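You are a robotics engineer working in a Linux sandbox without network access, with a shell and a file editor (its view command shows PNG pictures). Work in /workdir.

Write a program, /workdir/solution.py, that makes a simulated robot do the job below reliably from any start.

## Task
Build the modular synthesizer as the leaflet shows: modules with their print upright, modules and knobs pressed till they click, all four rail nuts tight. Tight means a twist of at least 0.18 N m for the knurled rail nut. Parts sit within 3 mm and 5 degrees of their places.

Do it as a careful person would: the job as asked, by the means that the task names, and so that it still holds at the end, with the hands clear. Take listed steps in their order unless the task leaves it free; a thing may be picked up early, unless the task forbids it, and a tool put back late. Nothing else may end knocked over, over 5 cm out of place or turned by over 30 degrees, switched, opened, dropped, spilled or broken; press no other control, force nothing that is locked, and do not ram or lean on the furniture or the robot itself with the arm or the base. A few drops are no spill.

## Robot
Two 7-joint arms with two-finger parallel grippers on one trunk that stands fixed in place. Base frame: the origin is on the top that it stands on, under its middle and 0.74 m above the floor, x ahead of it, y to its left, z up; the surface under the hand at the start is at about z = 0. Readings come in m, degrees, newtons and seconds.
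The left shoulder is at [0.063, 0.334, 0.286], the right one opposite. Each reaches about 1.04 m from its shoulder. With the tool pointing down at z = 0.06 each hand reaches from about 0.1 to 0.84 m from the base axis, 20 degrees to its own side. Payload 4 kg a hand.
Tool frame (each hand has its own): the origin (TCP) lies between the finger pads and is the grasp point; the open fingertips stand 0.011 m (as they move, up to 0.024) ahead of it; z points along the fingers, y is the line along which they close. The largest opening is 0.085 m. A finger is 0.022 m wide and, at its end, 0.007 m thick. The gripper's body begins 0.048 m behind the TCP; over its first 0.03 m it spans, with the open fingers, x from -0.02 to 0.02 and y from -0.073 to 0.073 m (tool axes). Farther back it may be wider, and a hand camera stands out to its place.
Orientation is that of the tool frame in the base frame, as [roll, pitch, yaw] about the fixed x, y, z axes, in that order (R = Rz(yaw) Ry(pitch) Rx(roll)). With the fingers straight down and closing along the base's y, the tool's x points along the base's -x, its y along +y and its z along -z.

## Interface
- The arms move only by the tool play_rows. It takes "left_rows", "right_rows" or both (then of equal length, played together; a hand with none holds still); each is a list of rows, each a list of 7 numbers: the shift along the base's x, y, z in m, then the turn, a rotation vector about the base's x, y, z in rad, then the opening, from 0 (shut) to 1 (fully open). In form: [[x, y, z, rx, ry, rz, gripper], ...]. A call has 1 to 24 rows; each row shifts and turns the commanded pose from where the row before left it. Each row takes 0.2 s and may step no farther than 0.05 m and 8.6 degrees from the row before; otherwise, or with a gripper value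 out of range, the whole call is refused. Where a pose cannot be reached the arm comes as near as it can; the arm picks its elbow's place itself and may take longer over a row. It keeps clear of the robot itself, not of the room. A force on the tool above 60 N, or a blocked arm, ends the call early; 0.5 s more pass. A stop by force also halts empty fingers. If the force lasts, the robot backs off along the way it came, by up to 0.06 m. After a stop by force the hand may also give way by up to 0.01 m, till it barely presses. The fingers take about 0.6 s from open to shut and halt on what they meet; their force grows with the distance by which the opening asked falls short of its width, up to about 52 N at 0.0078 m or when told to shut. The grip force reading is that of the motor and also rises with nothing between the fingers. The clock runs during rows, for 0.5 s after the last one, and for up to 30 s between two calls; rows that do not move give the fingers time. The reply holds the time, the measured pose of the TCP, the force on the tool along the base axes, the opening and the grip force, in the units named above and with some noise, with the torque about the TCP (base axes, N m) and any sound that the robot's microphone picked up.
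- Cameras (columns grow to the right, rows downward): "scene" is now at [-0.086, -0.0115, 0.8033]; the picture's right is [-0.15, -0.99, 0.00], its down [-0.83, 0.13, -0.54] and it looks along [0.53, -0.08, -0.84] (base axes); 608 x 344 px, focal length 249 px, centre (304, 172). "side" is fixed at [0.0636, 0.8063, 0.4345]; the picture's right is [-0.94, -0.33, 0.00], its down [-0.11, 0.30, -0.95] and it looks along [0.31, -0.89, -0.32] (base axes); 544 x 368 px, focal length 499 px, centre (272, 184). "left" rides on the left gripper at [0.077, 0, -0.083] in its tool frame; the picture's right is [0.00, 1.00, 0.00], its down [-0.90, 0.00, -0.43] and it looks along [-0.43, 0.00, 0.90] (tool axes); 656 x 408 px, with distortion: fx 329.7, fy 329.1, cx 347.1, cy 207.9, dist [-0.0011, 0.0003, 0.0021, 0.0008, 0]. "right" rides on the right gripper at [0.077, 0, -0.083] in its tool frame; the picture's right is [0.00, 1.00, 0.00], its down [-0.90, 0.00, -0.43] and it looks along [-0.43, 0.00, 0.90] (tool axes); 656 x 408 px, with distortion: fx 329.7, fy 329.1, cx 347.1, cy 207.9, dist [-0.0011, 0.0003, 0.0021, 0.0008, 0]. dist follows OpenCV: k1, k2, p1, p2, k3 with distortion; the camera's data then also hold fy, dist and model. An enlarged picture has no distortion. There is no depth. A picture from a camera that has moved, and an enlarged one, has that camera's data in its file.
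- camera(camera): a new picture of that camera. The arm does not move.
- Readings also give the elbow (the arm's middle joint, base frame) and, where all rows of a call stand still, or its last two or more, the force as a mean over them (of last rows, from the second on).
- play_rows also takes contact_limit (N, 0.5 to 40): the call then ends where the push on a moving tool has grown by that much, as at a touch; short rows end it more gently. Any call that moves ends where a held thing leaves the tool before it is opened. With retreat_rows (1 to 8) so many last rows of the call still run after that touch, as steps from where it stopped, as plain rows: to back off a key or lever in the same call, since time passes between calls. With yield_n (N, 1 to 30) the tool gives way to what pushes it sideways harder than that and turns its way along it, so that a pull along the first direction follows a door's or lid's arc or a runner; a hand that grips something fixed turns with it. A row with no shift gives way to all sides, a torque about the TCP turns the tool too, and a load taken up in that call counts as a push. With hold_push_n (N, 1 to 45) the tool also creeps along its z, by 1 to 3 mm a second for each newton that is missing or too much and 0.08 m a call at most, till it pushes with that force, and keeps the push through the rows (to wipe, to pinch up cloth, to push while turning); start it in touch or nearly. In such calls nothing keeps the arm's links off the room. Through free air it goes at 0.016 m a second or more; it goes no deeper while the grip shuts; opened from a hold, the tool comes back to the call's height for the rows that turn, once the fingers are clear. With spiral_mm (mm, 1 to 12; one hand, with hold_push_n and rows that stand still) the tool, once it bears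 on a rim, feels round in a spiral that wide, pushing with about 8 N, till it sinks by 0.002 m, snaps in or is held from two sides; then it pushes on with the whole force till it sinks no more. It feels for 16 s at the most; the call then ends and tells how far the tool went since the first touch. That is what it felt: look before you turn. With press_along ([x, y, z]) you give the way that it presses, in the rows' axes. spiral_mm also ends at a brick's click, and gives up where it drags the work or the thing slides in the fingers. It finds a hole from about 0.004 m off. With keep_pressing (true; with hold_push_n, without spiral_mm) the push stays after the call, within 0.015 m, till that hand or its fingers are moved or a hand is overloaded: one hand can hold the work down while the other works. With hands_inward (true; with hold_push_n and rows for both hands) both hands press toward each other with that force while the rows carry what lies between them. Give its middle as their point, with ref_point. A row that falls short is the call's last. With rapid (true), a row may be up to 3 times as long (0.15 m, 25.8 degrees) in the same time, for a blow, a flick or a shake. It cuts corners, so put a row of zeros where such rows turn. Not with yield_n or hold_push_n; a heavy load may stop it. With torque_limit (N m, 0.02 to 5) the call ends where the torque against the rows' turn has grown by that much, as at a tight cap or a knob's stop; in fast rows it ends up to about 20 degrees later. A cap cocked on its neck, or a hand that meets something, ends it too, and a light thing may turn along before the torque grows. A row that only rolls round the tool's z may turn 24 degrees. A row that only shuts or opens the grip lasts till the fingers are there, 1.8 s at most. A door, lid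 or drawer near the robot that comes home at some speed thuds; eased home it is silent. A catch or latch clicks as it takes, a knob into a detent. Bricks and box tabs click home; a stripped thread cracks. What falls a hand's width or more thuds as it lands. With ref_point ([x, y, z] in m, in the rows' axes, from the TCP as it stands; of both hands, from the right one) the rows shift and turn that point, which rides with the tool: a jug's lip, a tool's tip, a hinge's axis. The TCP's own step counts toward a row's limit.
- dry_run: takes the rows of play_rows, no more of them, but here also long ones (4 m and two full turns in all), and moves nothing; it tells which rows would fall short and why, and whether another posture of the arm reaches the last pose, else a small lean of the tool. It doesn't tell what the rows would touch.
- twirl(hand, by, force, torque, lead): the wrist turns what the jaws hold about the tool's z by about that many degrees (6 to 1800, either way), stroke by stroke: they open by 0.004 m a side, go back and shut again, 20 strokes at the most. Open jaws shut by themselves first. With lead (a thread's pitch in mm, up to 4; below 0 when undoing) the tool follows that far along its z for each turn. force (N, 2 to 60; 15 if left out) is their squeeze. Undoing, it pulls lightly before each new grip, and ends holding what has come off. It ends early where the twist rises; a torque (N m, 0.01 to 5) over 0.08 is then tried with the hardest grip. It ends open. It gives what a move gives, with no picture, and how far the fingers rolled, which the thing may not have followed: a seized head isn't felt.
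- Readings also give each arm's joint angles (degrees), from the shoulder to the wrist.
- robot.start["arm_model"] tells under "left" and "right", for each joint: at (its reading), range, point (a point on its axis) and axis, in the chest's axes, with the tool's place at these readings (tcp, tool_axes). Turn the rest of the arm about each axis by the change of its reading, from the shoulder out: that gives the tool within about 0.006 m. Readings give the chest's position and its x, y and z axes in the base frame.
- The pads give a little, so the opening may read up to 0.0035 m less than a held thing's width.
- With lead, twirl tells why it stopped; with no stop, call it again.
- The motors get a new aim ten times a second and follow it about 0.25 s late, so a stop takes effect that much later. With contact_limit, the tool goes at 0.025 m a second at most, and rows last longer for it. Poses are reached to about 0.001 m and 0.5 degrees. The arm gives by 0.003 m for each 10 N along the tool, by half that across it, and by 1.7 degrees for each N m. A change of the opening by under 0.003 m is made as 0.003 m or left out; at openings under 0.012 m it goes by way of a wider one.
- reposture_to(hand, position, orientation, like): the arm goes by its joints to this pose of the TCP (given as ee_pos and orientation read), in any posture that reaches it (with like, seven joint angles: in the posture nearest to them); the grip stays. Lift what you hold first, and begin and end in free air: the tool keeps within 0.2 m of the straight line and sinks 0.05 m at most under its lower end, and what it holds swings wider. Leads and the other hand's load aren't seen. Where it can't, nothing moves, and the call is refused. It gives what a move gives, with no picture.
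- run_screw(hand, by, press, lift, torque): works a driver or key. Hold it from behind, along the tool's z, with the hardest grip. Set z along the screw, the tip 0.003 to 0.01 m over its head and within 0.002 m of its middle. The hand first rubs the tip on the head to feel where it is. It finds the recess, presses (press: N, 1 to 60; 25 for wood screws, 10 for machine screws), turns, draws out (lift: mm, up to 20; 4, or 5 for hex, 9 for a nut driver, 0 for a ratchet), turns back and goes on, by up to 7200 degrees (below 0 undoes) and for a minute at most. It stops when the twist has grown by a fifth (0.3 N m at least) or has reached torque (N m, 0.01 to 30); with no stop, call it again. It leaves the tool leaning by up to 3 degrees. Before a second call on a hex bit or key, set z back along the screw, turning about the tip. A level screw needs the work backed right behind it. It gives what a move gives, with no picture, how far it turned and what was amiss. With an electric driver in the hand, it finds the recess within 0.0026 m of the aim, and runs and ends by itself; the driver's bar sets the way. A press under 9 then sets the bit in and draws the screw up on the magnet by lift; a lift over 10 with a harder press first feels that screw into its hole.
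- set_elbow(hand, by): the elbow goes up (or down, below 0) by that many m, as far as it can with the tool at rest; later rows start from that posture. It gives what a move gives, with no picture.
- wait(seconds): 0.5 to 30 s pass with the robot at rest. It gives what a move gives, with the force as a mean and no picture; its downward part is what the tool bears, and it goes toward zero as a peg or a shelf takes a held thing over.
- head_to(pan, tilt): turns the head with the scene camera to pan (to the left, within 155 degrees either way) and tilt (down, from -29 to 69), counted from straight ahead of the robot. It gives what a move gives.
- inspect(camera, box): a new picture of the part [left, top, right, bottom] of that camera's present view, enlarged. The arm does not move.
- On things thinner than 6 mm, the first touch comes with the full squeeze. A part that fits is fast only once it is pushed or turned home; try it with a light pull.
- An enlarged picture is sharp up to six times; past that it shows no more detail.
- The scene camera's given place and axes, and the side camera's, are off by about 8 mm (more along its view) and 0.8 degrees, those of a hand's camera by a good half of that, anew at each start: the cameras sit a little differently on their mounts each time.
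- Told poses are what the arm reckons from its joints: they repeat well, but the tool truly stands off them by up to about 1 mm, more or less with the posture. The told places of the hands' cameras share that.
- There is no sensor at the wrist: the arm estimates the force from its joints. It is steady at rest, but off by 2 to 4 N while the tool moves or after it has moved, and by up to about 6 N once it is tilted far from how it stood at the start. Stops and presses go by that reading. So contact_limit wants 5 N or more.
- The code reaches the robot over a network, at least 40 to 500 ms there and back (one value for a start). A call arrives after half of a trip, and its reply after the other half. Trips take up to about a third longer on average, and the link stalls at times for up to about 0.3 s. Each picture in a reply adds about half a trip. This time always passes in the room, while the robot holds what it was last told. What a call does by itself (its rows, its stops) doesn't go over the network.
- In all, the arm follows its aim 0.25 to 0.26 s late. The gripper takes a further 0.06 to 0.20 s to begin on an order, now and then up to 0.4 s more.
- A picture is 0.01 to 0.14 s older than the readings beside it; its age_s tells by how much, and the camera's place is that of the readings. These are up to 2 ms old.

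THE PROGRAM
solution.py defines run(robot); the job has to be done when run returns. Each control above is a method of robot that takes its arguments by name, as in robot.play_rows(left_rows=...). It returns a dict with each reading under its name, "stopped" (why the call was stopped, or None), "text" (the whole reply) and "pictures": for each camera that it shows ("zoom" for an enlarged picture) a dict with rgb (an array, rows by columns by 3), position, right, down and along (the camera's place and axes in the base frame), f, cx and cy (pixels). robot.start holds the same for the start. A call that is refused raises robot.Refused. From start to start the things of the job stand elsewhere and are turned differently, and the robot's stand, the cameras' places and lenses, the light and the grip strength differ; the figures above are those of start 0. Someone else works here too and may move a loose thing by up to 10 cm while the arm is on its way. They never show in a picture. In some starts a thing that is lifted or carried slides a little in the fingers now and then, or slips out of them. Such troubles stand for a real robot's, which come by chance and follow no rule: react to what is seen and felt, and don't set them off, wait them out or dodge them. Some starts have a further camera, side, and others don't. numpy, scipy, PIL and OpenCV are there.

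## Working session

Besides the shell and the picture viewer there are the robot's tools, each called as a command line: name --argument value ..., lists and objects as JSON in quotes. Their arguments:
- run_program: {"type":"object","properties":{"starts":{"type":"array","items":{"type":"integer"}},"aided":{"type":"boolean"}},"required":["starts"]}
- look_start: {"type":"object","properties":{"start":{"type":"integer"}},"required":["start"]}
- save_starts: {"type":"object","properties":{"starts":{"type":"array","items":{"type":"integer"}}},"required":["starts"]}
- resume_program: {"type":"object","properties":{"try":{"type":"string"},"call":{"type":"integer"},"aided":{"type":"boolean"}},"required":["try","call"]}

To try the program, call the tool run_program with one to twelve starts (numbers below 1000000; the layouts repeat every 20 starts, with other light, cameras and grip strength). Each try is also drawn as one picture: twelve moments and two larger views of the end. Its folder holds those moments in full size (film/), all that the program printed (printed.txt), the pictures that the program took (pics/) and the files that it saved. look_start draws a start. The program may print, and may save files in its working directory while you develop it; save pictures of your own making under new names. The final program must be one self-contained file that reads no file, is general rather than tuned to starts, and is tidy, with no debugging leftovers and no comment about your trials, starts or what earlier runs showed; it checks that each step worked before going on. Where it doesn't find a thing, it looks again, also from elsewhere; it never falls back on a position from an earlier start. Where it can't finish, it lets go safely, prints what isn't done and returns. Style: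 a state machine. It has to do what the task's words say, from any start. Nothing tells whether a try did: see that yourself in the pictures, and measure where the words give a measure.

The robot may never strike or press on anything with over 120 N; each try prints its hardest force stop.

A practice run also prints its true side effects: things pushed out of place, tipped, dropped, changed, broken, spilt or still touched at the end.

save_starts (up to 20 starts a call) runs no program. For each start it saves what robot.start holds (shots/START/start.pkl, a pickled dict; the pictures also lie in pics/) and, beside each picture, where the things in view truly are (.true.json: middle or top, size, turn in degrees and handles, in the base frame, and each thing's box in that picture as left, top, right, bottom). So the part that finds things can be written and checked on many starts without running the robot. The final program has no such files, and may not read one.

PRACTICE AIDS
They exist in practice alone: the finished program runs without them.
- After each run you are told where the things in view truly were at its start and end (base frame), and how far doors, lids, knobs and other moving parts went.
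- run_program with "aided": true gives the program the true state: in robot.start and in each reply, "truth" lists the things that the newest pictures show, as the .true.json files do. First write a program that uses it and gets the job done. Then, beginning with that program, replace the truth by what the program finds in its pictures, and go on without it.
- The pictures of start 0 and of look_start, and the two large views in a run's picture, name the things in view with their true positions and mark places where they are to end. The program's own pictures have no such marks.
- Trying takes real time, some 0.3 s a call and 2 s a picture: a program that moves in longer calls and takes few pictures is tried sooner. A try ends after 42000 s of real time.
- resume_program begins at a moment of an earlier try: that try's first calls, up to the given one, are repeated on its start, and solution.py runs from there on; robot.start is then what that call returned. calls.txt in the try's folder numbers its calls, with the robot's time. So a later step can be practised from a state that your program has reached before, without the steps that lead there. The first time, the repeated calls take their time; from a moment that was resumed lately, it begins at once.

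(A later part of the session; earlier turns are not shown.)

```bash
cd /workdir && cat src/f_plan.py; cat w/hooks.py w/util.py; cat w/e3.py; cat w/case_old.py
```

```text
# ---------------------------------------------------------------- planning

HOVER, RELEASE = 0.03, 0.007
RESTAGE = 6.0


def lean_of(pose):
    """As in `pointing`."""
    return float(np.degrees(np.arctan2(pose[2, 0], -pose[2, 2])))


def way_up(pose):
    """The way nearest to upright along which the open fingers leave what lies between them."""
    return unit(Z - pose[:3, 1] * pose[2, 1])


class Plan:
    """Which hand takes a thing, how, and whether it goes straight to the case."""

    def __init__(self, hand, hold, cost, direct):
        self.hand, self.hold, self.cost, self.direct = hand, hold, cost, direct


class Planner:
    """Chooses holds, places to set things down, places to look from, and ways between them."""

    def __init__(self, rig, bench):
        self.rig, self.bench = rig, bench

    def ease(self, hand, pose):
        """As the hand's own ease, also a little higher up and clear of the other arm at rest."""
        other = self.rig.other(hand)
        arm = np.linspace(other.shoulder[:2], other.rest[:2, 3], 6)
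        tool = pose[:2, 3] - np.outer((0, 0.15, WRIST_TO_TCP), pose[:2, 2])
        apart = np.linalg.norm(arm[:, None] - tool, axis=-1).min()
        return min(hand.ease(pose), hand.ease(shifted(pose, 0.07 * Z)), (apart - 0.15) / 0.08)

    def strain(self, hand, pose, shape, relief):
        """What a pose of the tool costs in reach and in clearance; infinite where it cannot be taken."""
        points = apply(pose, shape)
        gap = relief.gap(points)
        if gap < 0.0007:
            return np.inf
        ease = self.ease(hand, pose)
        if ease < 0.1:
            return np.inf
        crowding = sum(cost * (relief.gap(points, margin) < 0.0007) for margin, cost in ((1, 5), (2, 2), (4, 0.7)))
        return 4 * (1 - ease) ** 2 + crowding + 0.5 * (gap < 0.002) + abs(lean_of(pose)) / 25

    # fitting and setting down

    def delivery(self, hand, part, symmetry, grip, hold, relief, place=None):
        """The best (cost, place, goal) to which this hand can bring a part that it holds so."""
        case = self.bench.case
        shape = tool_shape(hold.width + RELEASE, hold.width)
        best = (np.inf, None, None)
        for rank, place in enumerate([place] if place else case.open_places(part)):
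            for angle in symmetry:
                goal = case.pose @ place.pose @ flat(0, 0, 0, angle)
                tool = goal @ grip
                askew = abs(wrap(tool_yaw(tool) - yaw_of(case.pose) - 90, 180))
                if part.reach < 0.05 and askew > 21:
                    continue
                cost = 0.05 * rank + (askew / 25) ** 2 * (part.reach < 0.05)
                if part is NUT:
                    cost += abs(hand.wrist_turn(tool)) / 180
                if cost < best[0]:
                    best = min(best, (cost + self.strain(hand, tool, shape, relief), place, goal), key=lambda b: b[0])
            if best[0] < 0.05 * rank + 0.8:
                break
        return best

    def fitting_holds(self, thing, relief):
        """The (hand, hold) with which the thing could be fitted, if it stood upright."""
        holds = [hold for hold in thing.part.holds(np.eye(4)) if hold.straight and hold.cost == 0]
        if len(thing.symmetry) > 2:
            return [(hand, hold) for hand in self.rig.hands for hold in holds[::6]
                    if self.delivery(hand, thing.part, thing.symmetry, holds[0].grip, hold, relief)[0] < 6]
        return [(hand, hold) for hand in self.rig.hands for hold in holds
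                if self.delivery(hand, thing.part, thing.symmetry, hold.grip, hold, relief)[0] < 6]

    def postures(self, part, grip, hold):
        """How a held part can be set on the mat: (cost, lean of the tool, its height, whether the part lies)."""
        axis = grip[2, :3]
        upright = float(np.degrees(np.arctan2(axis[0], -axis[2])))
        options = [(rest / 9, upright - np.sign(upright) * rest, False)
                   for rest in range(0, part.settles + 1, 9) if rest == 0 or abs(upright) > rest + 25]
        if part.lying_height and abs(upright) > 40:
            options.append((12, upright - np.sign(upright) * 90, True))
        postures = []
        for cost, lean, lies in options:
            if -40 <= lean <= 62:
                tool = frame(pointing(0, lean))
                part_depth = -apply(tool @ inverse(grip), part.shape())[:, 2].min()
                drop = max(0.0, 0.0012 - apply(tool, tool_shape(hold.opening, hold.width))[:, 2].min() - part_depth)
                if drop < 0.004:
                    postures.append((cost + 700 * drop + abs(lean) / 25, lean, MAT_TOP + part_depth + drop, lies))
        return sorted(postures)

    def staging(self, hand, thing, grip, hold, relief, takers, start):
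        """The best (cost, pose of the tool) for setting a held thing down so that the next hold is better."""
        part, case = thing.part, self.bench.case
        shape, body = tool_shape(hold.opening, hold.width), part.shape()
        ticks = [np.arange(-half + 0.03, half - 0.029, 0.02) for half in MAT_HALF]
        spots = apply(self.bench.mat, np.stack(np.meshgrid(*ticks, 0), axis=-1).reshape(-1, 3))
        spots = spots[relief.height(spots, 12) < MAT_TOP + 0.001]
        goal = (case.pose @ case.open_places(part)[0].pose)[:3, 3]
        detours = 2 * np.linalg.norm(spots - start, axis=1) + np.linalg.norm(spots - goal, axis=1)
        if part.reach < 0.05:
            detours += sum(cost * (relief.height(spots, margin) > MAT_TOP + 0.001) for margin, cost in ((18, 1.5), (26, 0.5)))
        best = (np.inf, None)
        for (cost, lean, height, lies), index in itertools.product(self.postures(part, grip, hold), np.argsort(detours)):
            if cost + detours[index] >= best[0]:
                continue
            for yaw in range(0, 360, 15):
                tool = frame(pointing(yaw, lean))
                tool[:3, 3] = [*(spots[index] - apply(tool @ inverse(grip), part.middle))[:2], height]
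                total = cost + detours[index] + abs(wrap(yaw - tool_yaw(hand.pose))) / 720
                if total >= best[0] or hand.ease(tool) < 0.1:
                    continue
                placed = tool @ inverse(grip)
                outline = apply(placed, body)
                if relief.height(outline, 4).max() > MAT_TOP + 0.001 or relief.height(outline).min() < MAT_TOP - 0.001:
                    continue
                total += self.strain(hand, tool, shape, relief) - abs(lean) / 25
                if total < best[0]:
                    total += self.righting(part, placed, relief) if lies else self.retaking(placed, takers)
                    best = min(best, (total, tool), key=lambda b: b[0])
            if best[0] < cost + detours[index] + 0.4:
                break
        return best

    def retaking(self, pose, takers):
        """What it costs to take a part that stands there with a hold that fits it."""
        upright = frame(Rotation.align_vectors([Z], [pose[:3, 2]])[0].as_matrix() @ pose[:3, :3], pose[:3, 3])
        ease = max([-1] + [self.ease(hand, upright @ hold.grip) for hand, hold in takers])
        return 4 * (1 - ease) ** 2 if ease > 0.2 else np.inf

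    def righting(self, part, pose, relief):
        """What it costs to take a part that lies there from its top's side, so as to stand it up."""
        closing = pose[:3, :3].T @ unit(np.cross(pose[:3, 2], Z))
        holds = [Hold(part.pinch_height * Z, sign * closing, part.width, 0.009, 0.0035, lean)
                 for sign in (1, -1) for lean in (-68, 68)]
        tool = next(pose @ hold.grip for hold in holds if -30 < lean_of(pose @ hold.grip) < 0)
        return min(self.strain(hand, tool, tool_shape(holds[0].opening, part.width), relief) for hand in self.rig.hands)

    def grasp(self, thing, shunned=()):
        """The best plan for a thing, or None."""
        part, relief = thing.part, self.bench.relief(without=thing)
        grasps = []
        for hold in part.holds(thing.pose):
            tool = thing.pose @ hold.grip
            for hand in self.rig.hands:
                if -40 <= lean_of(tool) <= 62 and hand.ease(tool) > 0.1:
                    cost = hold.cost + self.strain(hand, tool, tool_shape(hold.opening, hold.width), relief)
                    cost += 0.6 * (hand is not self.rig.working) + abs(wrap(tool_yaw(tool) - tool_yaw(hand.pose))) / 500
                    cost += 4 * sum(hand is h and angle_between(tool[:3, 0] - tool[:3, 2], p[:3, 0] - p[:3, 2]) < 15
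                                    for h, p in shunned)
                    grasps += [(cost, hand, hold)] if cost < np.inf else []
        grasps.sort(key=lambda grasp: grasp[0])
        best = Plan(None, None, np.inf, False)
        for cost, hand, hold in grasps:
            if hold.straight and cost < best.cost:
                cost += self.delivery(hand, part, thing.symmetry, hold.grip, hold, relief)[0]
                best = min(best, Plan(hand, hold, cost, True), key=lambda plan: plan.cost)
        if best.cost > RESTAGE:
            takers, tried = self.fitting_holds(thing, relief), collections.Counter()
            bounds = [(cost + RESTAGE + min([np.inf] + [p[0] for p in self.postures(part, hold.grip, hold)]), cost, hand, hold)
                      for cost, hand, hold in grasps if cost + RESTAGE < best.cost]
            for bound, cost, hand, hold in sorted(bounds, key=lambda entry: entry[0]):
                if bound < best.cost - 0.5 and tried[hand] < 5:
                    tried[hand] += 1
                    cost += RESTAGE + self.staging(hand, thing, hold.grip, hold, relief, takers, thing.middle)[0]
                    best = min(best, Plan(hand, hold, cost, False), key=lambda plan: plan.cost)
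        return best if best.hand else None

    # looking and moving

    def stations(self, thing, hands, shunned=()):
        """(hand, pose) from which a thing shows well, the best first."""
        part, relief, screen = thing.part, self.bench.relief(), self.bench.relief(without=thing)
        outline = apply(thing.pose, part.shape(0.05))
        outline = outline[outline[:, 2] > np.median(outline[:, 2]) - 0.001]
        options = []
        for hand, yaw, lean in itertools.product(hands, range(0, 360, 30), (0, 15, 30, -12)):
            if part is RAIL:
                yaw = yaw_of(thing.pose) + 90 + (yaw + 60) // 180 * 180 + wrap(yaw, 180) / 6
            pose = hand.camera_at(thing.middle, part.distance, pointing(yaw, lean), (0.53, 0.36))
            ease = self.ease(hand, pose)
            if ease > 0.1 and relief.gap(apply(pose, tool_shape(FULL_OPENING, FULL_OPENING)), 5) > 0.012:
                eye = (pose @ hand.mount)[:3, 3]
                cost = (2 * (1 - ease) + 8 * screen.hides(eye, outline).mean() + abs(lean - 8) / 40
                        + abs(wrap(yaw - tool_yaw(hand.pose))) / 300 + 0.6 * (hand is not self.rig.working)
                        + 1.5 * np.linalg.norm(pose[:2, 3] - hand.shoulder[:2])
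                        + 3 * sum(np.linalg.norm(eye - other) < 0.06 for other in shunned))
                options.append((cost, hand, pose))
        return [option[1:] for option in sorted(options, key=lambda option: option[0])]

    @staticmethod
    def within_reach(hand, pose):
        """The pose, drawn toward or away from the shoulder till the arm holds it with ease."""
        way = unit((pose[:3, 3] - hand.shoulder) * [1, 1, 0])
        for shift in sorted(np.arange(-0.3, 0.3, 0.01), key=abs):
            if hand.ease(shifted(pose, shift * way)) > 0.3:
                return shifted(pose, shift * way)
        return pose

    @staticmethod
    def arc(hand, start, end, radii):
        """Poses on a curve round the shoulder, with the wrist between two distances from it."""
        (_, _, spin), = hand.legs([end]) if np.allclose(start, hand.pose) else hand.legs([start, end])[1:]
        wrists = [pose[:3, 3] - WRIST_TO_TCP * pose[:3, 2] - hand.shoulder for pose in (start, end)]
        swing = wrap(heading(wrists[1]) - heading(wrists[0]))
        shares = np.linspace(0, 1, int(abs(swing) / 25) + 2)
        poses = sweep(start, end, spin, shares)
        for share, pose in zip(shares, poses):
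            radius = np.clip(np.interp(share, (0, 1), [np.hypot(*wrist[:2]) for wrist in wrists]), *radii)
            wrist = hand.shoulder + radius * turn(Z, heading(wrists[0]) + share * swing)[:, 0]
            pose[:2, 3] = (wrist + WRIST_TO_TCP * pose[:3, 2])[:2]
        return poses

    def routes(self, hand, end, load, without=None):
        """Ways to a pose, no higher than the things under the tool and its load ask; the best first."""
        relief, start = self.bench.relief(without), hand.pose
        shape = np.vstack([tool_shape(round(hand.width, 3), round(hand.width, 3)), load])
        options = []
        for radii in (None, (0.33, 0.6), (0.33, 0.47), (0.33, 0.36)):
            corners = [start] + (self.arc(hand, start, end, radii) if radii else []) + [end]
            height = max(pose[2, 3] + 0.014 - relief.gap(apply(pose, shape), 5) for pose in [start] + hand.steps(corners, 0.012))
            way = [shifted(pose, Z * max(0.0, height - pose[2, 3])) for pose in corners] + [end]
            way = [pose for pose, last in zip(way, [start] + way) if not np.allclose(pose, last, atol=2e-4)] or [end]
            steps = hand.steps(way, 0.04)
            ease = min([hand.ease(pose) for pose in steps[1:-1]] + [1])
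            if height < 0.42:
                options.append((len(steps) + 60 * max(0.0, height - max(start[2, 3], end[2, 3])) + 200 * max(0.0, 0.08 - ease), way))
            if ease > 0.08 and height < 0.2:
                break
        return [way for _, way in sorted(options, key=lambda option: option[0])]

import pickle as _pk, sys as _sys, time as _time
_N=[0]; _VIEWS=[]; _RIG=[None]
_LOG=open('log.txt','w',buffering=1)
def log(*a): print(*a,file=_LOG)
def mm(p): return '['+' '.join('%.1f'%(1000*x) for x in np.ravel(p))+']'
def ps(p): return mm(p[:3,3])+' yaw %.2f tilt %.2f'%(yaw_of(p),tilt_of(p))
_call=Rig.call
def _logged(self,control,**a):
    _RIG[0]=self
    try: r=_call(self,control,**a)
    except Trouble as e:
        log('   REFUSED',e); raise
    _N[0]+=1
    if control in('play_rows','twirl','wait','reposture_to','set_elbow'):
        h='left' if 'left_rows' in a or a.get('hand')=='left' else 'right'
        extra=[x for x in r['text'].split('\n') if x and not x.startswith(('left_','right_','chest','head','clock','left joints','right joints'))]
        opt={k:v for k,v in a.items() if not k.endswith('_rows') and k!='hand'}
        n=len(a.get(h+'_rows',[]))
        if extra or opt or VERBOSE or r['stopped']: log(f"   [{_N[0]} t{r['clock']}] {h[0]} {control[:5]}{n} {opt} p{mm(r[h+'_ee_pos'])} o{r[h+'_orientation']} F{r[h+'_ft_force']} T{r[h+'_wrist_torque']} w{r[h+'_gripper_width']} g{r[h+'_gripper_force']} {r['stopped'] or ''} {extra}")
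    if control=='dry_run' and 'would fall' in r['text']: log(f'   [{_N[0]}] dry:',r['text'][:170].replace('\n',' '))
    return r
Rig.call=_logged
VERBOSE=False
_look=Hand.look
def _look2(self,*a,**k):
    v=_look(self,*a,**k); v.n=_N[0]; v.tag=_sys._getframe(1).f_code.co_name
    cv2.imwrite('v%04d.png'%v.n,(v.rgb[:,:,::-1]*255+.5).astype(np.uint8))
    _pk.dump(dict(n=v.n,tag=v.tag,hand=self.name,focal=v.focal,centre=v.centre,pose=v.pose,tool=v.tool,mount=self.mount,width=self.width),open('views.pkl','ab'))
    return v
Hand.look=_look2
_fit=fit_pose
def fit_pose(views,model,pose,slack,blockers=(),**k):
    f=_fit(views,model,pose,slack,blockers,**k); who=_sys._getframe(1).f_code.co_name
    if FITPICS:
      for v in views[-1:]:
        img=np.ascontiguousarray((v.rgb[:,:,::-1]*255).astype(np.uint8))
        e=model(apply(inverse(f.pose),v.eye)); P=apply(f.pose,e.points); P=P[v.sees(P,blockers)]
        for u in v.project(P): cv2.circle(img,(int(u[0]*16),int(u[1]*16)),14,(255,0,255),-1,cv2.LINE_AA,4)
        cv2.putText(img,'%.2f %.2f'%(f.share,f.doubt*1000),(4,400),0,.6,(0,255,255),1)
        _VIEWS.append(1); cv2.imwrite('f%04d_%s_%d.jpg'%(getattr(v,'n',0),who,len(_VIEWS)),img)
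    if FITLOG: log('   fit',getattr(views[-1],'n',0),who,ps(f.pose),'share %.2f doubt %.2f'%(f.share,f.doubt*1000))
    return f
FITLOG=True; FITPICS=False
def snap(rig,cam,box=None):
    p=rig.call('inspect',camera=cam,box=box)['pictures']['zoom'] if box else rig.call('camera',camera=cam)['pictures'][cam]
    cv2.imwrite('v%04d.png'%_N[0],p['rgb'][:,:,::-1]); return p
def snap_at(rig,cam,point,size):
    p=rig.robot.start['pictures'].get(cam)
    if p is None: return
    v=View(p,camera_pose(p)); u=v.project(np.array(point)); h=size*v.scale(point)/2
    snap(rig,cam,[float(u[0]-1.5*h),float(u[1]-h),float(u[0]+1.5*h),float(u[1]+h)])

def resume_rig(robot,start,n=0):
    s0=_pk.load(open('/workdir/shots/%d/start.pkl'%start,'rb')); now=robot.start
    robot.start=s0; rig=Rig(robot); rig.readings=now; _N[0]=n
    for h in rig.hands: h.opening=h.width if h.reading('gripper_force')<5 else 0
    return rig
def shot_truth(s):
    import json,glob
    th={}
    for f in sorted(glob.glob(f'/workdir/shots/{s%20}/pics/*.true.json')):
        for t in json.load(open(f))['things']: th[(t['name'],tuple(t['centre']))]=t
    return list(th.values())
def tp(t): return flat(t['centre'][0],t['centre'][1],t['foot_top_z'][0],t['yaw'])
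def exact(h,p,tol=0.0003,step=0.02):
    for k in range(4):
        r=h.follow([p],step=step,rest=3); d=inverse(p)@h.pose
        if r['stopped'] or (np.linalg.norm(d[:3,3])<tol and Rotation.from_matrix(d[:3,:3]).magnitude()<np.radians(.15)): break
import pickle,sys,glob
for f in sorted(glob.glob('/workdir/src/[a-z]_*.py')): exec(compile(open(f).read(),f,'exec'))
np.set_printoptions(precision=4,suppress=True,linewidth=200)
NOM=frame(np.array([[0,-.90283,-.43],[1,0,0],[0,-.43,.90283]]),(0.0769,0,-0.083))
def told(p): return frame(Rotation.from_matrix(np.array([p['right'],p['down'],p['along']]).T).as_matrix(),p['position'])
def draw(view,edges,img=None,k=2,col=(0,255,0)):
    if img is None: img=cv2.resize((view.rgb[:,:,::-1]*255).astype(np.uint8),None,fx=k,fy=k,interpolation=cv2.INTER_CUBIC)
    P=edges.points if hasattr(edges,'points') else edges
    for u in view.project(P): cv2.circle(img,(int((u[0]+.5)*k*16-8),int((u[1]+.5)*k*16-8)),16,col,-1,cv2.LINE_AA,4)
    return img
def grid(ims,cols,W=None,name='/workdir/w/a.png'):
    if W: ims=[cv2.resize(i,(W,int(W*i.shape[0]/i.shape[1])),interpolation=cv2.INTER_AREA) for i in ims]
    h=max(i.shape[0] for i in ims); w=max(i.shape[1] for i in ims)
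    ims=[np.pad(i,((0,h-i.shape[0]),(0,w-i.shape[1]),(0,0))) for i in ims]
    while len(ims)%cols: ims.append(np.zeros_like(ims[0]))
    cv2.imwrite(name,np.vstack([np.hstack(ims[i:i+cols]) for i in range(0,len(ims),cols)]))
def fit_dims(views,model,d0,free,pose=np.eye(4),reaches=(.002,.001,.0006),blockers=()):
    """model(d,eye)->Edges with constant count per view"""
    x=np.zeros(len(free))
    def D(x):
        d=dict(d0)
        for k,v in zip(free,x): d[k]=d0[k]+v*(1e-3 if not k.startswith('a') else 1)
        return d
    for reach in reaches:
        T=[]
        for v in views:
            eye=apply(inverse(pose),v.eye); e=model(D(x),eye); keep=v.sees(apply(pose,e.points),blockers,margin=5)
            if keep.sum()>3: t=Trace(v,e[keep],pose,reach); T.append((v,eye,keep,t)+t.peaks())
        def res(x): return np.concatenate([robust((t.offset_of(v.project(apply(pose,model(D(x),eye).points[keep])))-off)[found],max(.7,.3*reach*t.scale)) for v,eye,keep,t,off,found in T]+[x*.02])
        R=least_squares(res,x,max_nfev=30); x=R.x
    d=D(x); print({k:round(float(d[k])*(1000 if not k.startswith('a') else 1),2) for k in free},'med',round(np.median(abs(R.fun)),3),len(R.fun))
    return d
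def ln(a,b,o,t,n=12): return line(a,b,o,t,np.linalg.norm(np.subtract(a,b))/(n+.5))
def rc(x0,x1,y0,y1,z,t): return ln((x0,y0,z),(x1,y0,z),-Y,t)+ln((x0,y1,z),(x1,y1,z),Y,t)+ln((x0,y0,z),(x0,y1,z),-X,t)+ln((x1,y0,z),(x1,y1,z),X,t)
def rectify(view,pose,z,x0,x1,y0,y1,res=.0002):
    xs,ys=np.meshgrid(np.arange(x0,x1,res),np.arange(y1,y0,-res))
    im=(view.colours(apply(pose,np.stack([xs,ys,0*xs+z],-1)))[:,:,::-1]*255).astype(np.uint8).copy()
    for t in np.arange(np.ceil(x0*100),x1*100): c=int((t/100-x0)/res); cv2.line(im,(c,0),(c,8),(0,255,255)); cv2.putText(im,'%d'%(t*10),(c+2,18),0,.35,(0,255,255))
    for t in np.arange(np.ceil(y0*100),y1*100): c=int((y1-t/100)/res); cv2.line(im,(0,c),(8,c),(0,255,255)); cv2.putText(im,'%d'%(t*10),(10,c+4),0,.35,(0,255,255))
    return im
def rundir(n):
    return sorted(glob.glob('/workdir/runs/%03d_*'%n))[-1]
def load_views(d):
    out={}; f=open(d+'/views.pkl','rb')
    while True:
        try: m=pickle.load(f)
        except EOFError: break
        im=cv2.imread(d+'/v%04d.png'%m['n'])
        if im is None: continue
        v=View(dict(rgb=im[:,:,::-1],f=m['focal'][0],cx=m['centre'][0]+.5,cy=m['centre'][1]+.5),m['pose'],[b.moved(m['tool']) for b in finger_blocks(m['width'],.0015)])
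        v.tool=m['tool']; v.tag=m['tag']; v.n=m['n']; v.meta=m; out[m['n']]=v
    return out
def truth(s):
    import json
    th={}
    for f in glob.glob(f'/workdir/shots/{s%20}/pics/*.true.json'):
        for t in json.load(open(f))['things']: th[(t['name'],tuple(t['centre']))]=t
    return list(th.values())
import re
def closeups(pattern='runs/012_*'):
    out=[]
    for d in sorted(glob.glob(pattern)):
        V=load_views(d); s=int(d.split('start')[1]); T=truth(s)
        for l in open(d+'/log.txt'):
            if l.startswith('closeup'):
                n=int(l.split()[1]); P=eval(l[l.index('['):])
                t=min(T,key=lambda t:np.linalg.norm(np.subtract(t['centre'],P)))
                out.append((s,V[n],t))
    return out
def bgr(v): return np.ascontiguousarray((v.rgb[:,:,::-1]*255).astype(np.uint8))
def park(h): h.move(h.route(frame(pointing(180+40*h.side),(0.30,0.52*h.side,0.28))))
def survey(h,P,yaw,lean,dist,zoom=()):
    pose=within_reach(h,h.camera_at(P,dist,pointing(yaw,lean),(0.53,0.38)))
    way=h.route(pose)
    if not h.can_follow(way): log('no survey',P,yaw); return
    h.move(way,rest=3); h.look()
    for q,m in zoom: h.look(q,m)
def closeup(h,P,yaw,lean,dist,m):
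    pose=within_reach(h,h.camera_at(P,dist,pointing(yaw,lean),(0.53,0.42)))
    way=h.route(pose,height=0.1)
    if not h.can_follow(way): log('no closeup',P,yaw); return
    h.move(way,rest=3); h.look(P,m); log('closeup',_N[0],list(P))
def run(robot):
    rig=Rig(robot); p=robot.start['pictures']['scene']; v=View(p,camera_pose(p))
    _,x,y,yaw=match_patches(v,case_patches(),.055,(.4,0),.55,.006,range(0,180,5),1)[0]
    case=flat(x,y,MAT_TOP,yaw); out={}
    park(rig.left)
    for h in (rig.right,rig.left):
        case=calibrate(h,case); out[h.name]=(case,h.mount)
        d=inverse(NOMINAL_MOUNT)@h.mount
        log(h.name,'case',np.round(case[:3,3]*1000,2),round(yaw_of(case),2),'mount',np.round(d[:3,3]*1000,2),np.round(Rotation.from_matrix(d[:3,:3]).as_rotvec(degrees=True),2))
        c=case[:3,3]
        if h is rig.right: survey(h,c+[0.15,0,0],180,0,0.42)
        for dx in(-0.07,0.17): survey(h,c+[dx,0.33*h.side,0],180,22,0.36)
        seen=set()
        for t in robot.start['truth']:
            if (t['centre'][1]-c[1])*h.side>0.1 and 'case' not in t['name']:
                small=t['size'][1]<.05
                key=t['name'] if small else 'm'
                if t['tilt']>3 or key not in seen:
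                    if t['tilt']<=3: seen.add(key)
                    for yaw in ((100,260) if t['tilt']>3 else (100,)): closeup(h,t['centre'],yaw,0,0.17 if small else .22,0.035 if small else .075)
        park(h)
    _pk.dump(out,open('cal.pkl','wb'))
def case_edges(eye):
    edges = Edges()
    for side in (-1, 1):
        inner, outer = sorted((side * 0.0522, side * 0.0691))
        edges += rectangle(-0.1271, 0.1271, inner, outer, CASE_RAIL_TOP, BRIGHT, 0.005)
        edges += line((side * 0.1525, -0.055, 0.0457), (side * 0.1525, 0.055, 0.0457), -side * X, WOOD, 0.008)
        for x in SLOT_EDGES[1:-1] + side * 0.0018:
            edges += line((x, -0.05, 0.0424), (x, 0.05, 0.0424), side * X, BRIGHT, 0.008)
        for x in SLOTS + side * 0.0032:
            edges += line((x, -0.028, 0.0182), (x, 0.028, 0.0182), side * X, GOLD, 0.008)
    return edges


def case_blocks():
    blocks = [centred_box(0.0012, 0.052, 0, 0.0424, x) for x in SLOT_EDGES[1:-1]]
    for side in (-1, 1):
        blocks.append(centred_box(0.127, 0.0083, 0, CASE_RAIL_TOP, y=side * STUD_Y))
        blocks.append(centred_box(0.0127, 0.069, 0, DECK, x=side * 0.1398))
        blocks.append(centred_box(0.0066, 0.072, 0, 0.0457, x=side * 0.1594))
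        blocks += [centred_box(0.003, 0.003, DECK, STUD_TOP, side * STUD_X, y) for y in (-STUD_Y, STUD_Y)]
    return blocks


def case_patches():
    """The empty case from above, as coloured rectangles (x0, x1, y0, y1, colour)."""
    patches = [(-0.174, 0.174, -0.08, 0.08, GREY), (-0.166, 0.166, -0.072, 0.072, (0.7, 0.42, 0.22)),
               (-0.153, 0.153, -0.072, 0.072, (0.22, 0.21, 0.22)), (-0.127, 0.127, -0.069, 0.069, METAL),
               (-0.127, 0.127, -0.052, 0.052, (0.08, 0.15, 0.1))]
    return patches + [(x - 0.002, x + 0.002, -0.052, 0.052, (0.5, 0.5, 0.5)) for x in SLOT_EDGES[1:-1]]
```

```bash
cd /workdir && cp solution.py w/solution_old_survey.py; awk '/def sight_empty_case/{p=1} p{print} /dev hooks|def log\(/{if(p) exit}' solution.py | head -130; cat w/p5.py w/p6.py
```

```text
def sight_empty_case(view, guess, radius):
    """The case's pose in one picture of a camera whose mount is only roughly known."""
    yaws = yaw_of(guess) + np.arange(-6, 7, 3) if radius < 0.1 else np.arange(0, 180, 4)
    found = match_patches(view, case_patches(), MAT_TOP + CASE_RAIL_TOP, guess[:2, 3], radius, 0.004, yaws, 1)
    if not found:
        return Fit(guess)
    _, x, y, yaw = found[0]
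    fits = []
    for half_turn in (0, 180):
        pose = search_pose(view, case_edges, flat(x, y, MAT_TOP, yaw + half_turn), 0.008, 3, rise=0.02)
        fits.append(fit_pose([view], case_edges, pose, (0.01, 0.01, 0.01, 1.5, 1.5, 3), reaches=(0.003, 0.002, 0.001)))
    return max(fits, key=lambda fit: fit.share)


def solve_mount(hand, sightings):
    """The camera's true place on the hand and the case's pose, from the case as seen in several pictures."""
    traces = [(view, traces_for([view], case_edges, pose, 0.001)[0]) for view, pose in sightings]
    peaks = [trace.peaks() for _, trace in traces]
    first = sightings[0][1]
    case = flat(first[0, 3], first[1, 3], MAT_TOP, yaw_of(first))
    slack = np.concatenate([[0.008] * 3, [0.015] * 3, [0.02, 0.02, 0.0003, 0.001, 0.001, 0.05],
                            ([0.0002] * 3 + [0.0006] * 3) * len(sightings)])

    def misses(change):
        parts = (change * slack).reshape(-1, 6)
        mount, placed = NOMINAL_MOUNT @ nudge(parts[0]), case @ nudge(parts[1])
        return np.concatenate([
            (trace.offset_of(view.project(apply(placed, trace.edges.points), view.tool @ mount @ nudge(play)))
             - offsets)[found] for (view, trace), (offsets, found), play in zip(traces, peaks, parts[2:])])

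    change = np.zeros(len(slack))
    for width in (30, 2, 0.7):
        change = least_squares(lambda c: np.concatenate([robust(misses(c), width), 0.7 * c]), change, max_nfev=12).x
    parts = (change * slack).reshape(-1, 6)
    if np.abs(change[12:]).max() > 6:
        raise Trouble(f"the {hand.name} camera's pictures of the case disagree")
    hand.mount = NOMINAL_MOUNT @ nudge(parts[0])
    placed = case @ nudge(parts[1])
    return flat(placed[0, 3], placed[1, 3], MAT_TOP, yaw_of(placed))


def within_reach(hand, pose):
    """The pose, drawn toward or away from the shoulder till the arm holds it with ease."""
    way = unit((pose[:3, 3] - hand.shoulder) * [1, 1, 0])
    for shift in sorted(np.arange(-0.3, 0.3, 0.01), key=abs):
        if hand.ease(shifted(pose, shift * way)) > 0.3:
            return shifted(pose, shift * way)
    return pose


def calibrate(hand, case):
    """Looks at the empty case from several sides to learn where the hand's camera truly sits."""
    stations = ((0, 180, 0, 0.34), (-0.06, 90, 0, 0.22), (0.06, 90, 0, 0.22), (0, 180, 22, 0.26),
                (0.06, 270, 0, 0.22), (-0.06, 270, 0, 0.22))
    sightings = []
    for along, yaw, lean, distance in stations:
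        target = apply(case, (along, 0, CASE_RAIL_TOP))
        pose = within_reach(hand, hand.camera_at(target, distance, pointing(yaw, lean), (0.53, 0.42)))
        way = hand.route(pose)
        if not hand.can_follow(way):
            continue
        hand.move(way, rest=3)
        if sightings:
            view = hand.look(apply(case, centred_box(0.166, 0.072, 0.04, 0.05).surface(0.02)), 0.005)
            pose = search_pose(view, case_edges, case, 0.016, 2, rise=0.004)
            fit = fit_pose([view], case_edges, pose, (0.01, 0.01, 0.01, 1.5, 1.5, 3), reaches=(0.003, 0.002, 0.001))
        else:
            view = hand.look()
            fit = sight_empty_case(view, case, 0.15)
        if fit.share > 0.6:
            sightings.append((view, fit.pose))
            case = solve_mount(hand, sightings)
    if len(sightings) < 4:
        raise Trouble(f"the {hand.name} camera did not see the case well")
    return case


import pickle as _pk, sys as _sys, time as _time
_N=[0]; _VIEWS=[]; _RIG=[None]
_LOG=open('log.txt','w',buffering=1)
def log(*a): print(*a,file=_LOG)
VERBOSE=True
def run(robot):
    rig=resume_rig(robot,0,173); T=shot_truth(0)
    get=lambda n:[t for t in T if n in t['name']]
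    case=tp(get('case')[0]); h=rig.right; goal=case@flat(STUD_X,-STUD_Y,STUD_TOP)
    for k in range(3):
        r=rig.call('twirl',hand='right',by=540,lead=1.0,torque=0.25); h.look(goal[:3,3],.04); log(r['text'])
        if r['stopped']: break
    h.follow([shifted(h.pose,Z*0.05)])
    for i,(kn,err) in enumerate(zip(get('knob')[1:3],(0,0.001))):
        n=tp(kn); goal=case@flat(SLOTS[4-i],0.036+err,DECK)
        def grasp(m): return frame(pointing(90),m[:3,3]+Z*(0.005+fingertip(.02)))
        g=grasp(n); p=grasp(goal); h.opening=0.036
        h.move(h.route(shifted(g,Z*0.03))); h.move([g],.01,3); h.look(n[:3,3],.03)
        h.set_opening(0); h.look(n[:3,3],.03)
        h.move(h.route(shifted(p,Z*0.03))); h.move([shifted(p,Z*0.022)],.01,3); h.look(goal[:3,3]+Z*.015,.035)
        h.follow([shifted(p,-Z*0.002)],step=0.003,contact_limit=5); h.look(goal[:3,3],.035)
        for f in (5,10,15,20,30,40):
            r=h.play(h.still(5),hold_push_n=f)
            if 'heard' in r['text']: break
        h.play(h.still(4),hold_push_n=3); h.look(goal[:3,3],.035)
        h.set_opening(0.028); h.follow([shifted(p,Z*0.06)],step=0.03); h.look(goal[:3,3],.035); snap_at(rig,'side',goal[:3,3],0.1)
VERBOSE=True
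def run(robot):
    rig=resume_rig(robot,0,175); T=shot_truth(0)
    get=lambda n:[t for t in T if n in t['name']]
    case=tp(get('case')[0]); h=rig.right; goal=case@flat(STUD_X,-STUD_Y,STUD_TOP)
    h.set_opening(0)
    for k in range(10):
        h.play([[0,0,0,0,0,-np.radians(2),0]]+h.still(2))
    h.play([[0,0,0,0,0,np.radians(1),0]]+h.still(2))
    h.set_opening(0.038)
    for t in (.25,.4,.6,.8,1.1):
        r=rig.call('twirl',hand='right',by=60,lead=1.0,torque=t); h.look(goal[:3,3],.03)
    h.follow([shifted(h.pose,Z*0.05)])
    for i,(kn,err) in enumerate(zip(get('knob')[1:4],((0,0.002),(.003,0),(-.001,-.001)))):
        n=tp(kn); goal=case@flat(SLOTS[4-i]+err[0],0.036+err[1],DECK)
        def grasp(m): return frame(pointing(180),m[:3,3]+Z*(0.004+fingertip(.02)))
        if i==2: n=flat(.336,-.352,.011)
        g=grasp(n); p=grasp(goal); h.opening=0.03
        if i==0: g=frame(pointing(90),g[:3,3])
        h.move(h.route(shifted(g,Z*0.03))); h.move([g],.01,3)
        h.set_opening(0); h.look(n[:3,3],.03)
        h.move(h.route(shifted(p,Z*0.03))); h.move([shifted(p,Z*0.018)],.01,3); h.look(goal[:3,3]+Z*.015,.035)
        h.follow([shifted(p,-Z*0.002)],step=0.003,contact_limit=5)
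        r=h.play(h.still(5),hold_push_n=9,spiral_mm=4); h.look(goal[:3,3],.035)
        for f in (25,35,45):
            r=h.play(h.still(5),hold_push_n=f)
            if 'heard' in r['text']: break
        h.play(h.still(4),hold_push_n=3); h.look(goal[:3,3],.035)
        h.set_opening(0.026); h.follow([shifted(p,Z*0.06)],step=0.03)
    n=tp(get('nut')[1]); goal=case@flat(STUD_X+.002,STUD_Y+.001,STUD_TOP)
    def grasp(m): return frame(pointing(180),m[:3,3]+Z*(0.003+fingertip(.026)))
    g=grasp(n); p=grasp(goal); h.opening=0.042
    h.move(h.route(shifted(g,Z*0.03))); h.move([g],.01,3)
    h.set_opening(0); h.look(n[:3,3],.04)
    h.move(h.route(shifted(p,Z*0.012))); h.move([shifted(p,Z*0.005)],.01,3); h.look(goal[:3,3],.04)
    h.follow([shifted(p,-Z*0.012)],step=0.003,contact_limit=5); h.look(goal[:3,3],.04)
    r=h.play(h.still(5),hold_push_n=6,spiral_mm=4); h.look(goal[:3,3],.04)
    for k in range(3):
        r=rig.call('twirl',hand='right',by=1800,lead=1.0,torque=0.4); h.look(goal[:3,3],.04)
        if r['stopped']: break
```

View /workdir/start0/pics/000_scene.png

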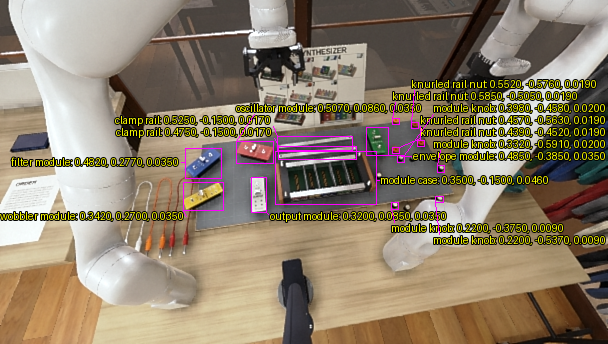

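```bash
cd /workdir; mkdir -p bak; cp -r src bak/src0; ls runs; ls runs/012_start21 | head -50; cat runs/012_start21/log.txt | grep -v fit | head -30; cat w/s9.py; cat src/dev.py | head -5; mv src/dev.py w/dev_old.py
```

```text
002_start0
003_start0
004_start0
005_start0
005_start3
006_start0
007_start0
008_start0
009_start0
010_start0
011_start0
012_start21
012_start22
012_start23
012_start24
012_start25
012_start26
012_start28
012_start29
012_start30
012_start32
cal.pkl
calls.txt
film
film.png
log.txt
pics
printed.txt
solution.py
v0006.png
v0009.png
v0012.png
v0015.png
v0018.png
v0021.png
v0024.png
v0027.png
v0030.png
v0033.png
v0036.png
v0039.png
v0043.png
v0047.png
v0051.png
v0054.png
v0057.png
v0060.png
v0063.png
v0066.png
v0069.png
v0072.png
v0075.png
views.pkl
right case [350.08 -99.86  11.  ] -89.96 mount [ 0.65 -0.05 -6.89] [-0.11 -0.01  0.14]
closeup 33 [0.485, -0.335, 0.035]
closeup 36 [0.462, -0.527, 0.019]
closeup 39 [0.509, -0.565, 0.013]
closeup 43 [0.509, -0.565, 0.013]
closeup 47 [0.394, -0.37, 0.02]
left case [347.36 -99.9   11.  ] -90.07 mount [ -2.65   0.09 -12.49] [ 0.5  -0.09  0.35]
closeup 75 [0.485, 0.145, 0.035]
exec(open('/workdir/w/util.py').read())
import time
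for d in sorted(glob.glob('runs/012_*')):
    s=int(d.split('start')[1]); V=[v for v in load_views(d).values() if v.tag=='survey']; T=truth(s)
    out={}
    t0=time.time()
    for i,v in enumerate(V):
        t=[t for t in T if 'case' in t['name']][0]; cp=flat(*t['centre'][:2],.011,t['yaw']); v.blockers+=[centred_box(.17,.08,0,.05).moved(cp),Box((.605,cp[1,3]-.3,0),(.8,cp[1,3]+.3,.05))]
        c=v.on_plane(np.array([v.width/2,v.height/2]),.02)[:2]
        for k in MODULES+[RAIL]:
            for sc,p in k.sightings(v,c,.36):
                e=[(np.linalg.norm(np.subtract(t['centre'][:2],p[:2,3])),t) for t in T if t['name']==k.name]
                e,t=min(e,key=lambda x:x[0])
                out.setdefault(k.name[:4],[]).append('%d:%.2f%s'%(i,sc,'/%d,%d'%(e*1000,wrap(yaw_of(p)-t['yaw'],180)) if e<.02 else 'X'))
    print(s,round(time.time()-t0),' | '.join(k+' '+' '.join(dict.fromkeys(x)) for k,x in out.items()))
import numpy as np, cv2, pickle, json
from scipy.spatial.transform import Rotation as Rot
def Rz(a): return Rot.from_euler('z',a,degrees=True).as_matrix()
def down(yaw): return Rz(yaw)@np.diag([-1.,1,-1])
class D:
```

```bash
cd /workdir && grep -ho "heard[^']*" runs/0*/log.txt | sort | uniq -c | sort -rn | head; grep -h "twirl" runs/011_start0/log.txt | cut -c1-520 | tail -4; grep -h "spiral" runs/011_start0/log.txt | cut -c1-600 | tail -2; cat w/s4.py; cat w/s8.py
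```

```text
     10 heard: snap
   [197 t573.1] r twirl0 {'by': 60, 'lead': 1.0, 'torque': 1.1} p[289.6 -292.0 97.9] o[179.8, 1.2, 138.5] F[0.5, -0.8, -0.7] T[0.19, 0.2, -0.09] w0.0381 g0.1  ['fingers rolled: 60.0', 'strokes: 2']
   [256 t744.9] r twirl0 {'by': 1800, 'lead': 1.0, 'torque': 0.4} p[409.0 -292.7 98.2] o[179.9, -0.4, 140.1] F[-1.3, -1.4, -0.6] T[0.24, -0.22, -0.02] w0.0381 g0.0  ['fingers rolled: 940.0', 'strokes: 6']
   [258 t816.9] r twirl0 {'by': 1800, 'lead': 1.0, 'torque': 0.4} p[408.3 -292.4 94.9] o[179.3, -0.3, 139.7] F[-1.3, -1.1, -0.1] T[0.34, -0.27, -0.06] w0.0381 g0.0  ['fingers rolled: 900.0', 'strokes: 6']
   [260 t856.2] r twirl0 {'by': 1800, 'lead': 1.0, 'torque': 0.4} p[408.5 -292.7 93.5] o[-180.0, 0.7, -134.6] F[-0.9, -0.8, 0.7] T[0.19, -0.15, -0.05] w0.0376 g0.1 the twist at the wrist rose to the torque asked for ['fingers rolled: 321.0', 'strokes: 4', 'stopped: the twist at the wrist rose to the torque asked for']
   [238 t653.8] r play_5 {'hold_push_n': 9, 'spiral_mm': 4} p[384.5 -153.7 88.6] o[179.8, -0.1, 0.1] F[0.2, -1.7, 1.1] T[0.11, -0.06, 0.05] w0.0195 g51.6 stopped in row 5 (right hand): it sank and bears again, or is held from two sides; the commanded pose is now the measured one ['the right tool went since the first touch: [-0.0003, -0.0023, -0.0096]', 'stopped in row 5 (right hand): it sank and bears again, or is held from two sides; the commanded pose is now the measured one']
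   [254 t681.7] r play_5 {'hold_push_n': 6, 'spiral_mm': 4} p[408.3 -292.2 101.3] o[179.8, -0.1, 0.2] F[-1.5, -0.4, 0.7] T[0.13, -0.31, 0.0] w0.0256 g51.6 stopped in row 5 (right hand): it sank and bears again, or is held from two sides; the commanded pose is now the measured one ['the right tool went since the first touch: [-0.004, 0.0007, -0.006]', 'stopped in row 5 (right hand): it sank and bears again, or is held from two sides; the commanded pose is now the measured one']
exec(open('/workdir/w/util.py').read())
import time
C=[c for c in closeups() if c[2]['size'][1]<.05]; G={}
for s,v,t in C: G.setdefault((s,tuple(t['centre'])),[t]).append(v)
ims=[]; rng=np.random.default_rng(0)
for (s,c),(t,*V) in G.items():
    V=V[:int(sys.argv[1])] if len(sys.argv)>1 else V
    k=NUT if 'nut' in t['name'] else KNOB
    t0=time.time(); f=k.measure(V,flat(*(np.array(c)-k.middle+rng.uniform(-1,1,3)*[.008,.008,.005])))
    print(s,k.name,len(V),'tilt',t['tilt'],round(tilt_of(f.pose),1),'err',np.round((apply(f.pose,k.middle)-c)*1000,1),'share %.2f doubt %.2f t %.1f'%(f.share,f.doubt*1000,time.time()-t0))
    for v in V:
        im=draw(v,k.edges(apply(inverse(f.pose),v.eye)).moved(f.pose),k=1); u=v.project(np.array(c)); r=0.02*v.scale(c)
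        im=cv2.resize(cv2.getRectSubPix(im,(int(2*r),int(2*r)),tuple(map(float,u))),(200,200),interpolation=cv2.INTER_CUBIC)
        cv2.putText(im,'%d %d %.2f'%(s,v.n,f.share),(4,16),0,.55,(0,255,255),1); ims.append(im)
grid(ims,10,180)
exec(open('/workdir/w/util.py').read())
import time
ims=[]
for d in sorted(glob.glob('runs/012_*')):
    s=int(d.split('start')[1]); V=[v for v in load_views(d).values() if v.tag=='survey']; T=truth(s)
    for v in V[1:3]:
        im=bgr(v); c=v.on_plane(np.array([v.width/2,v.height/2]),.02)[:2]
        for k,col in((NUT,(255,0,0)),(KNOB,(255,0,255))):
            for sc,p in k.sightings(v,c,.4):
                u=v.project(apply(p,k.middle)); cv2.circle(im,tuple(map(int,u)),16,col,1); cv2.putText(im,'%.1f'%sc,(int(u[0])+14,int(u[1])),0,.5,col,1)
        cv2.putText(im,str(s),(4,400),0,.8,(0,255,255),2); ims.append(im)
grid(ims,4,500)
```

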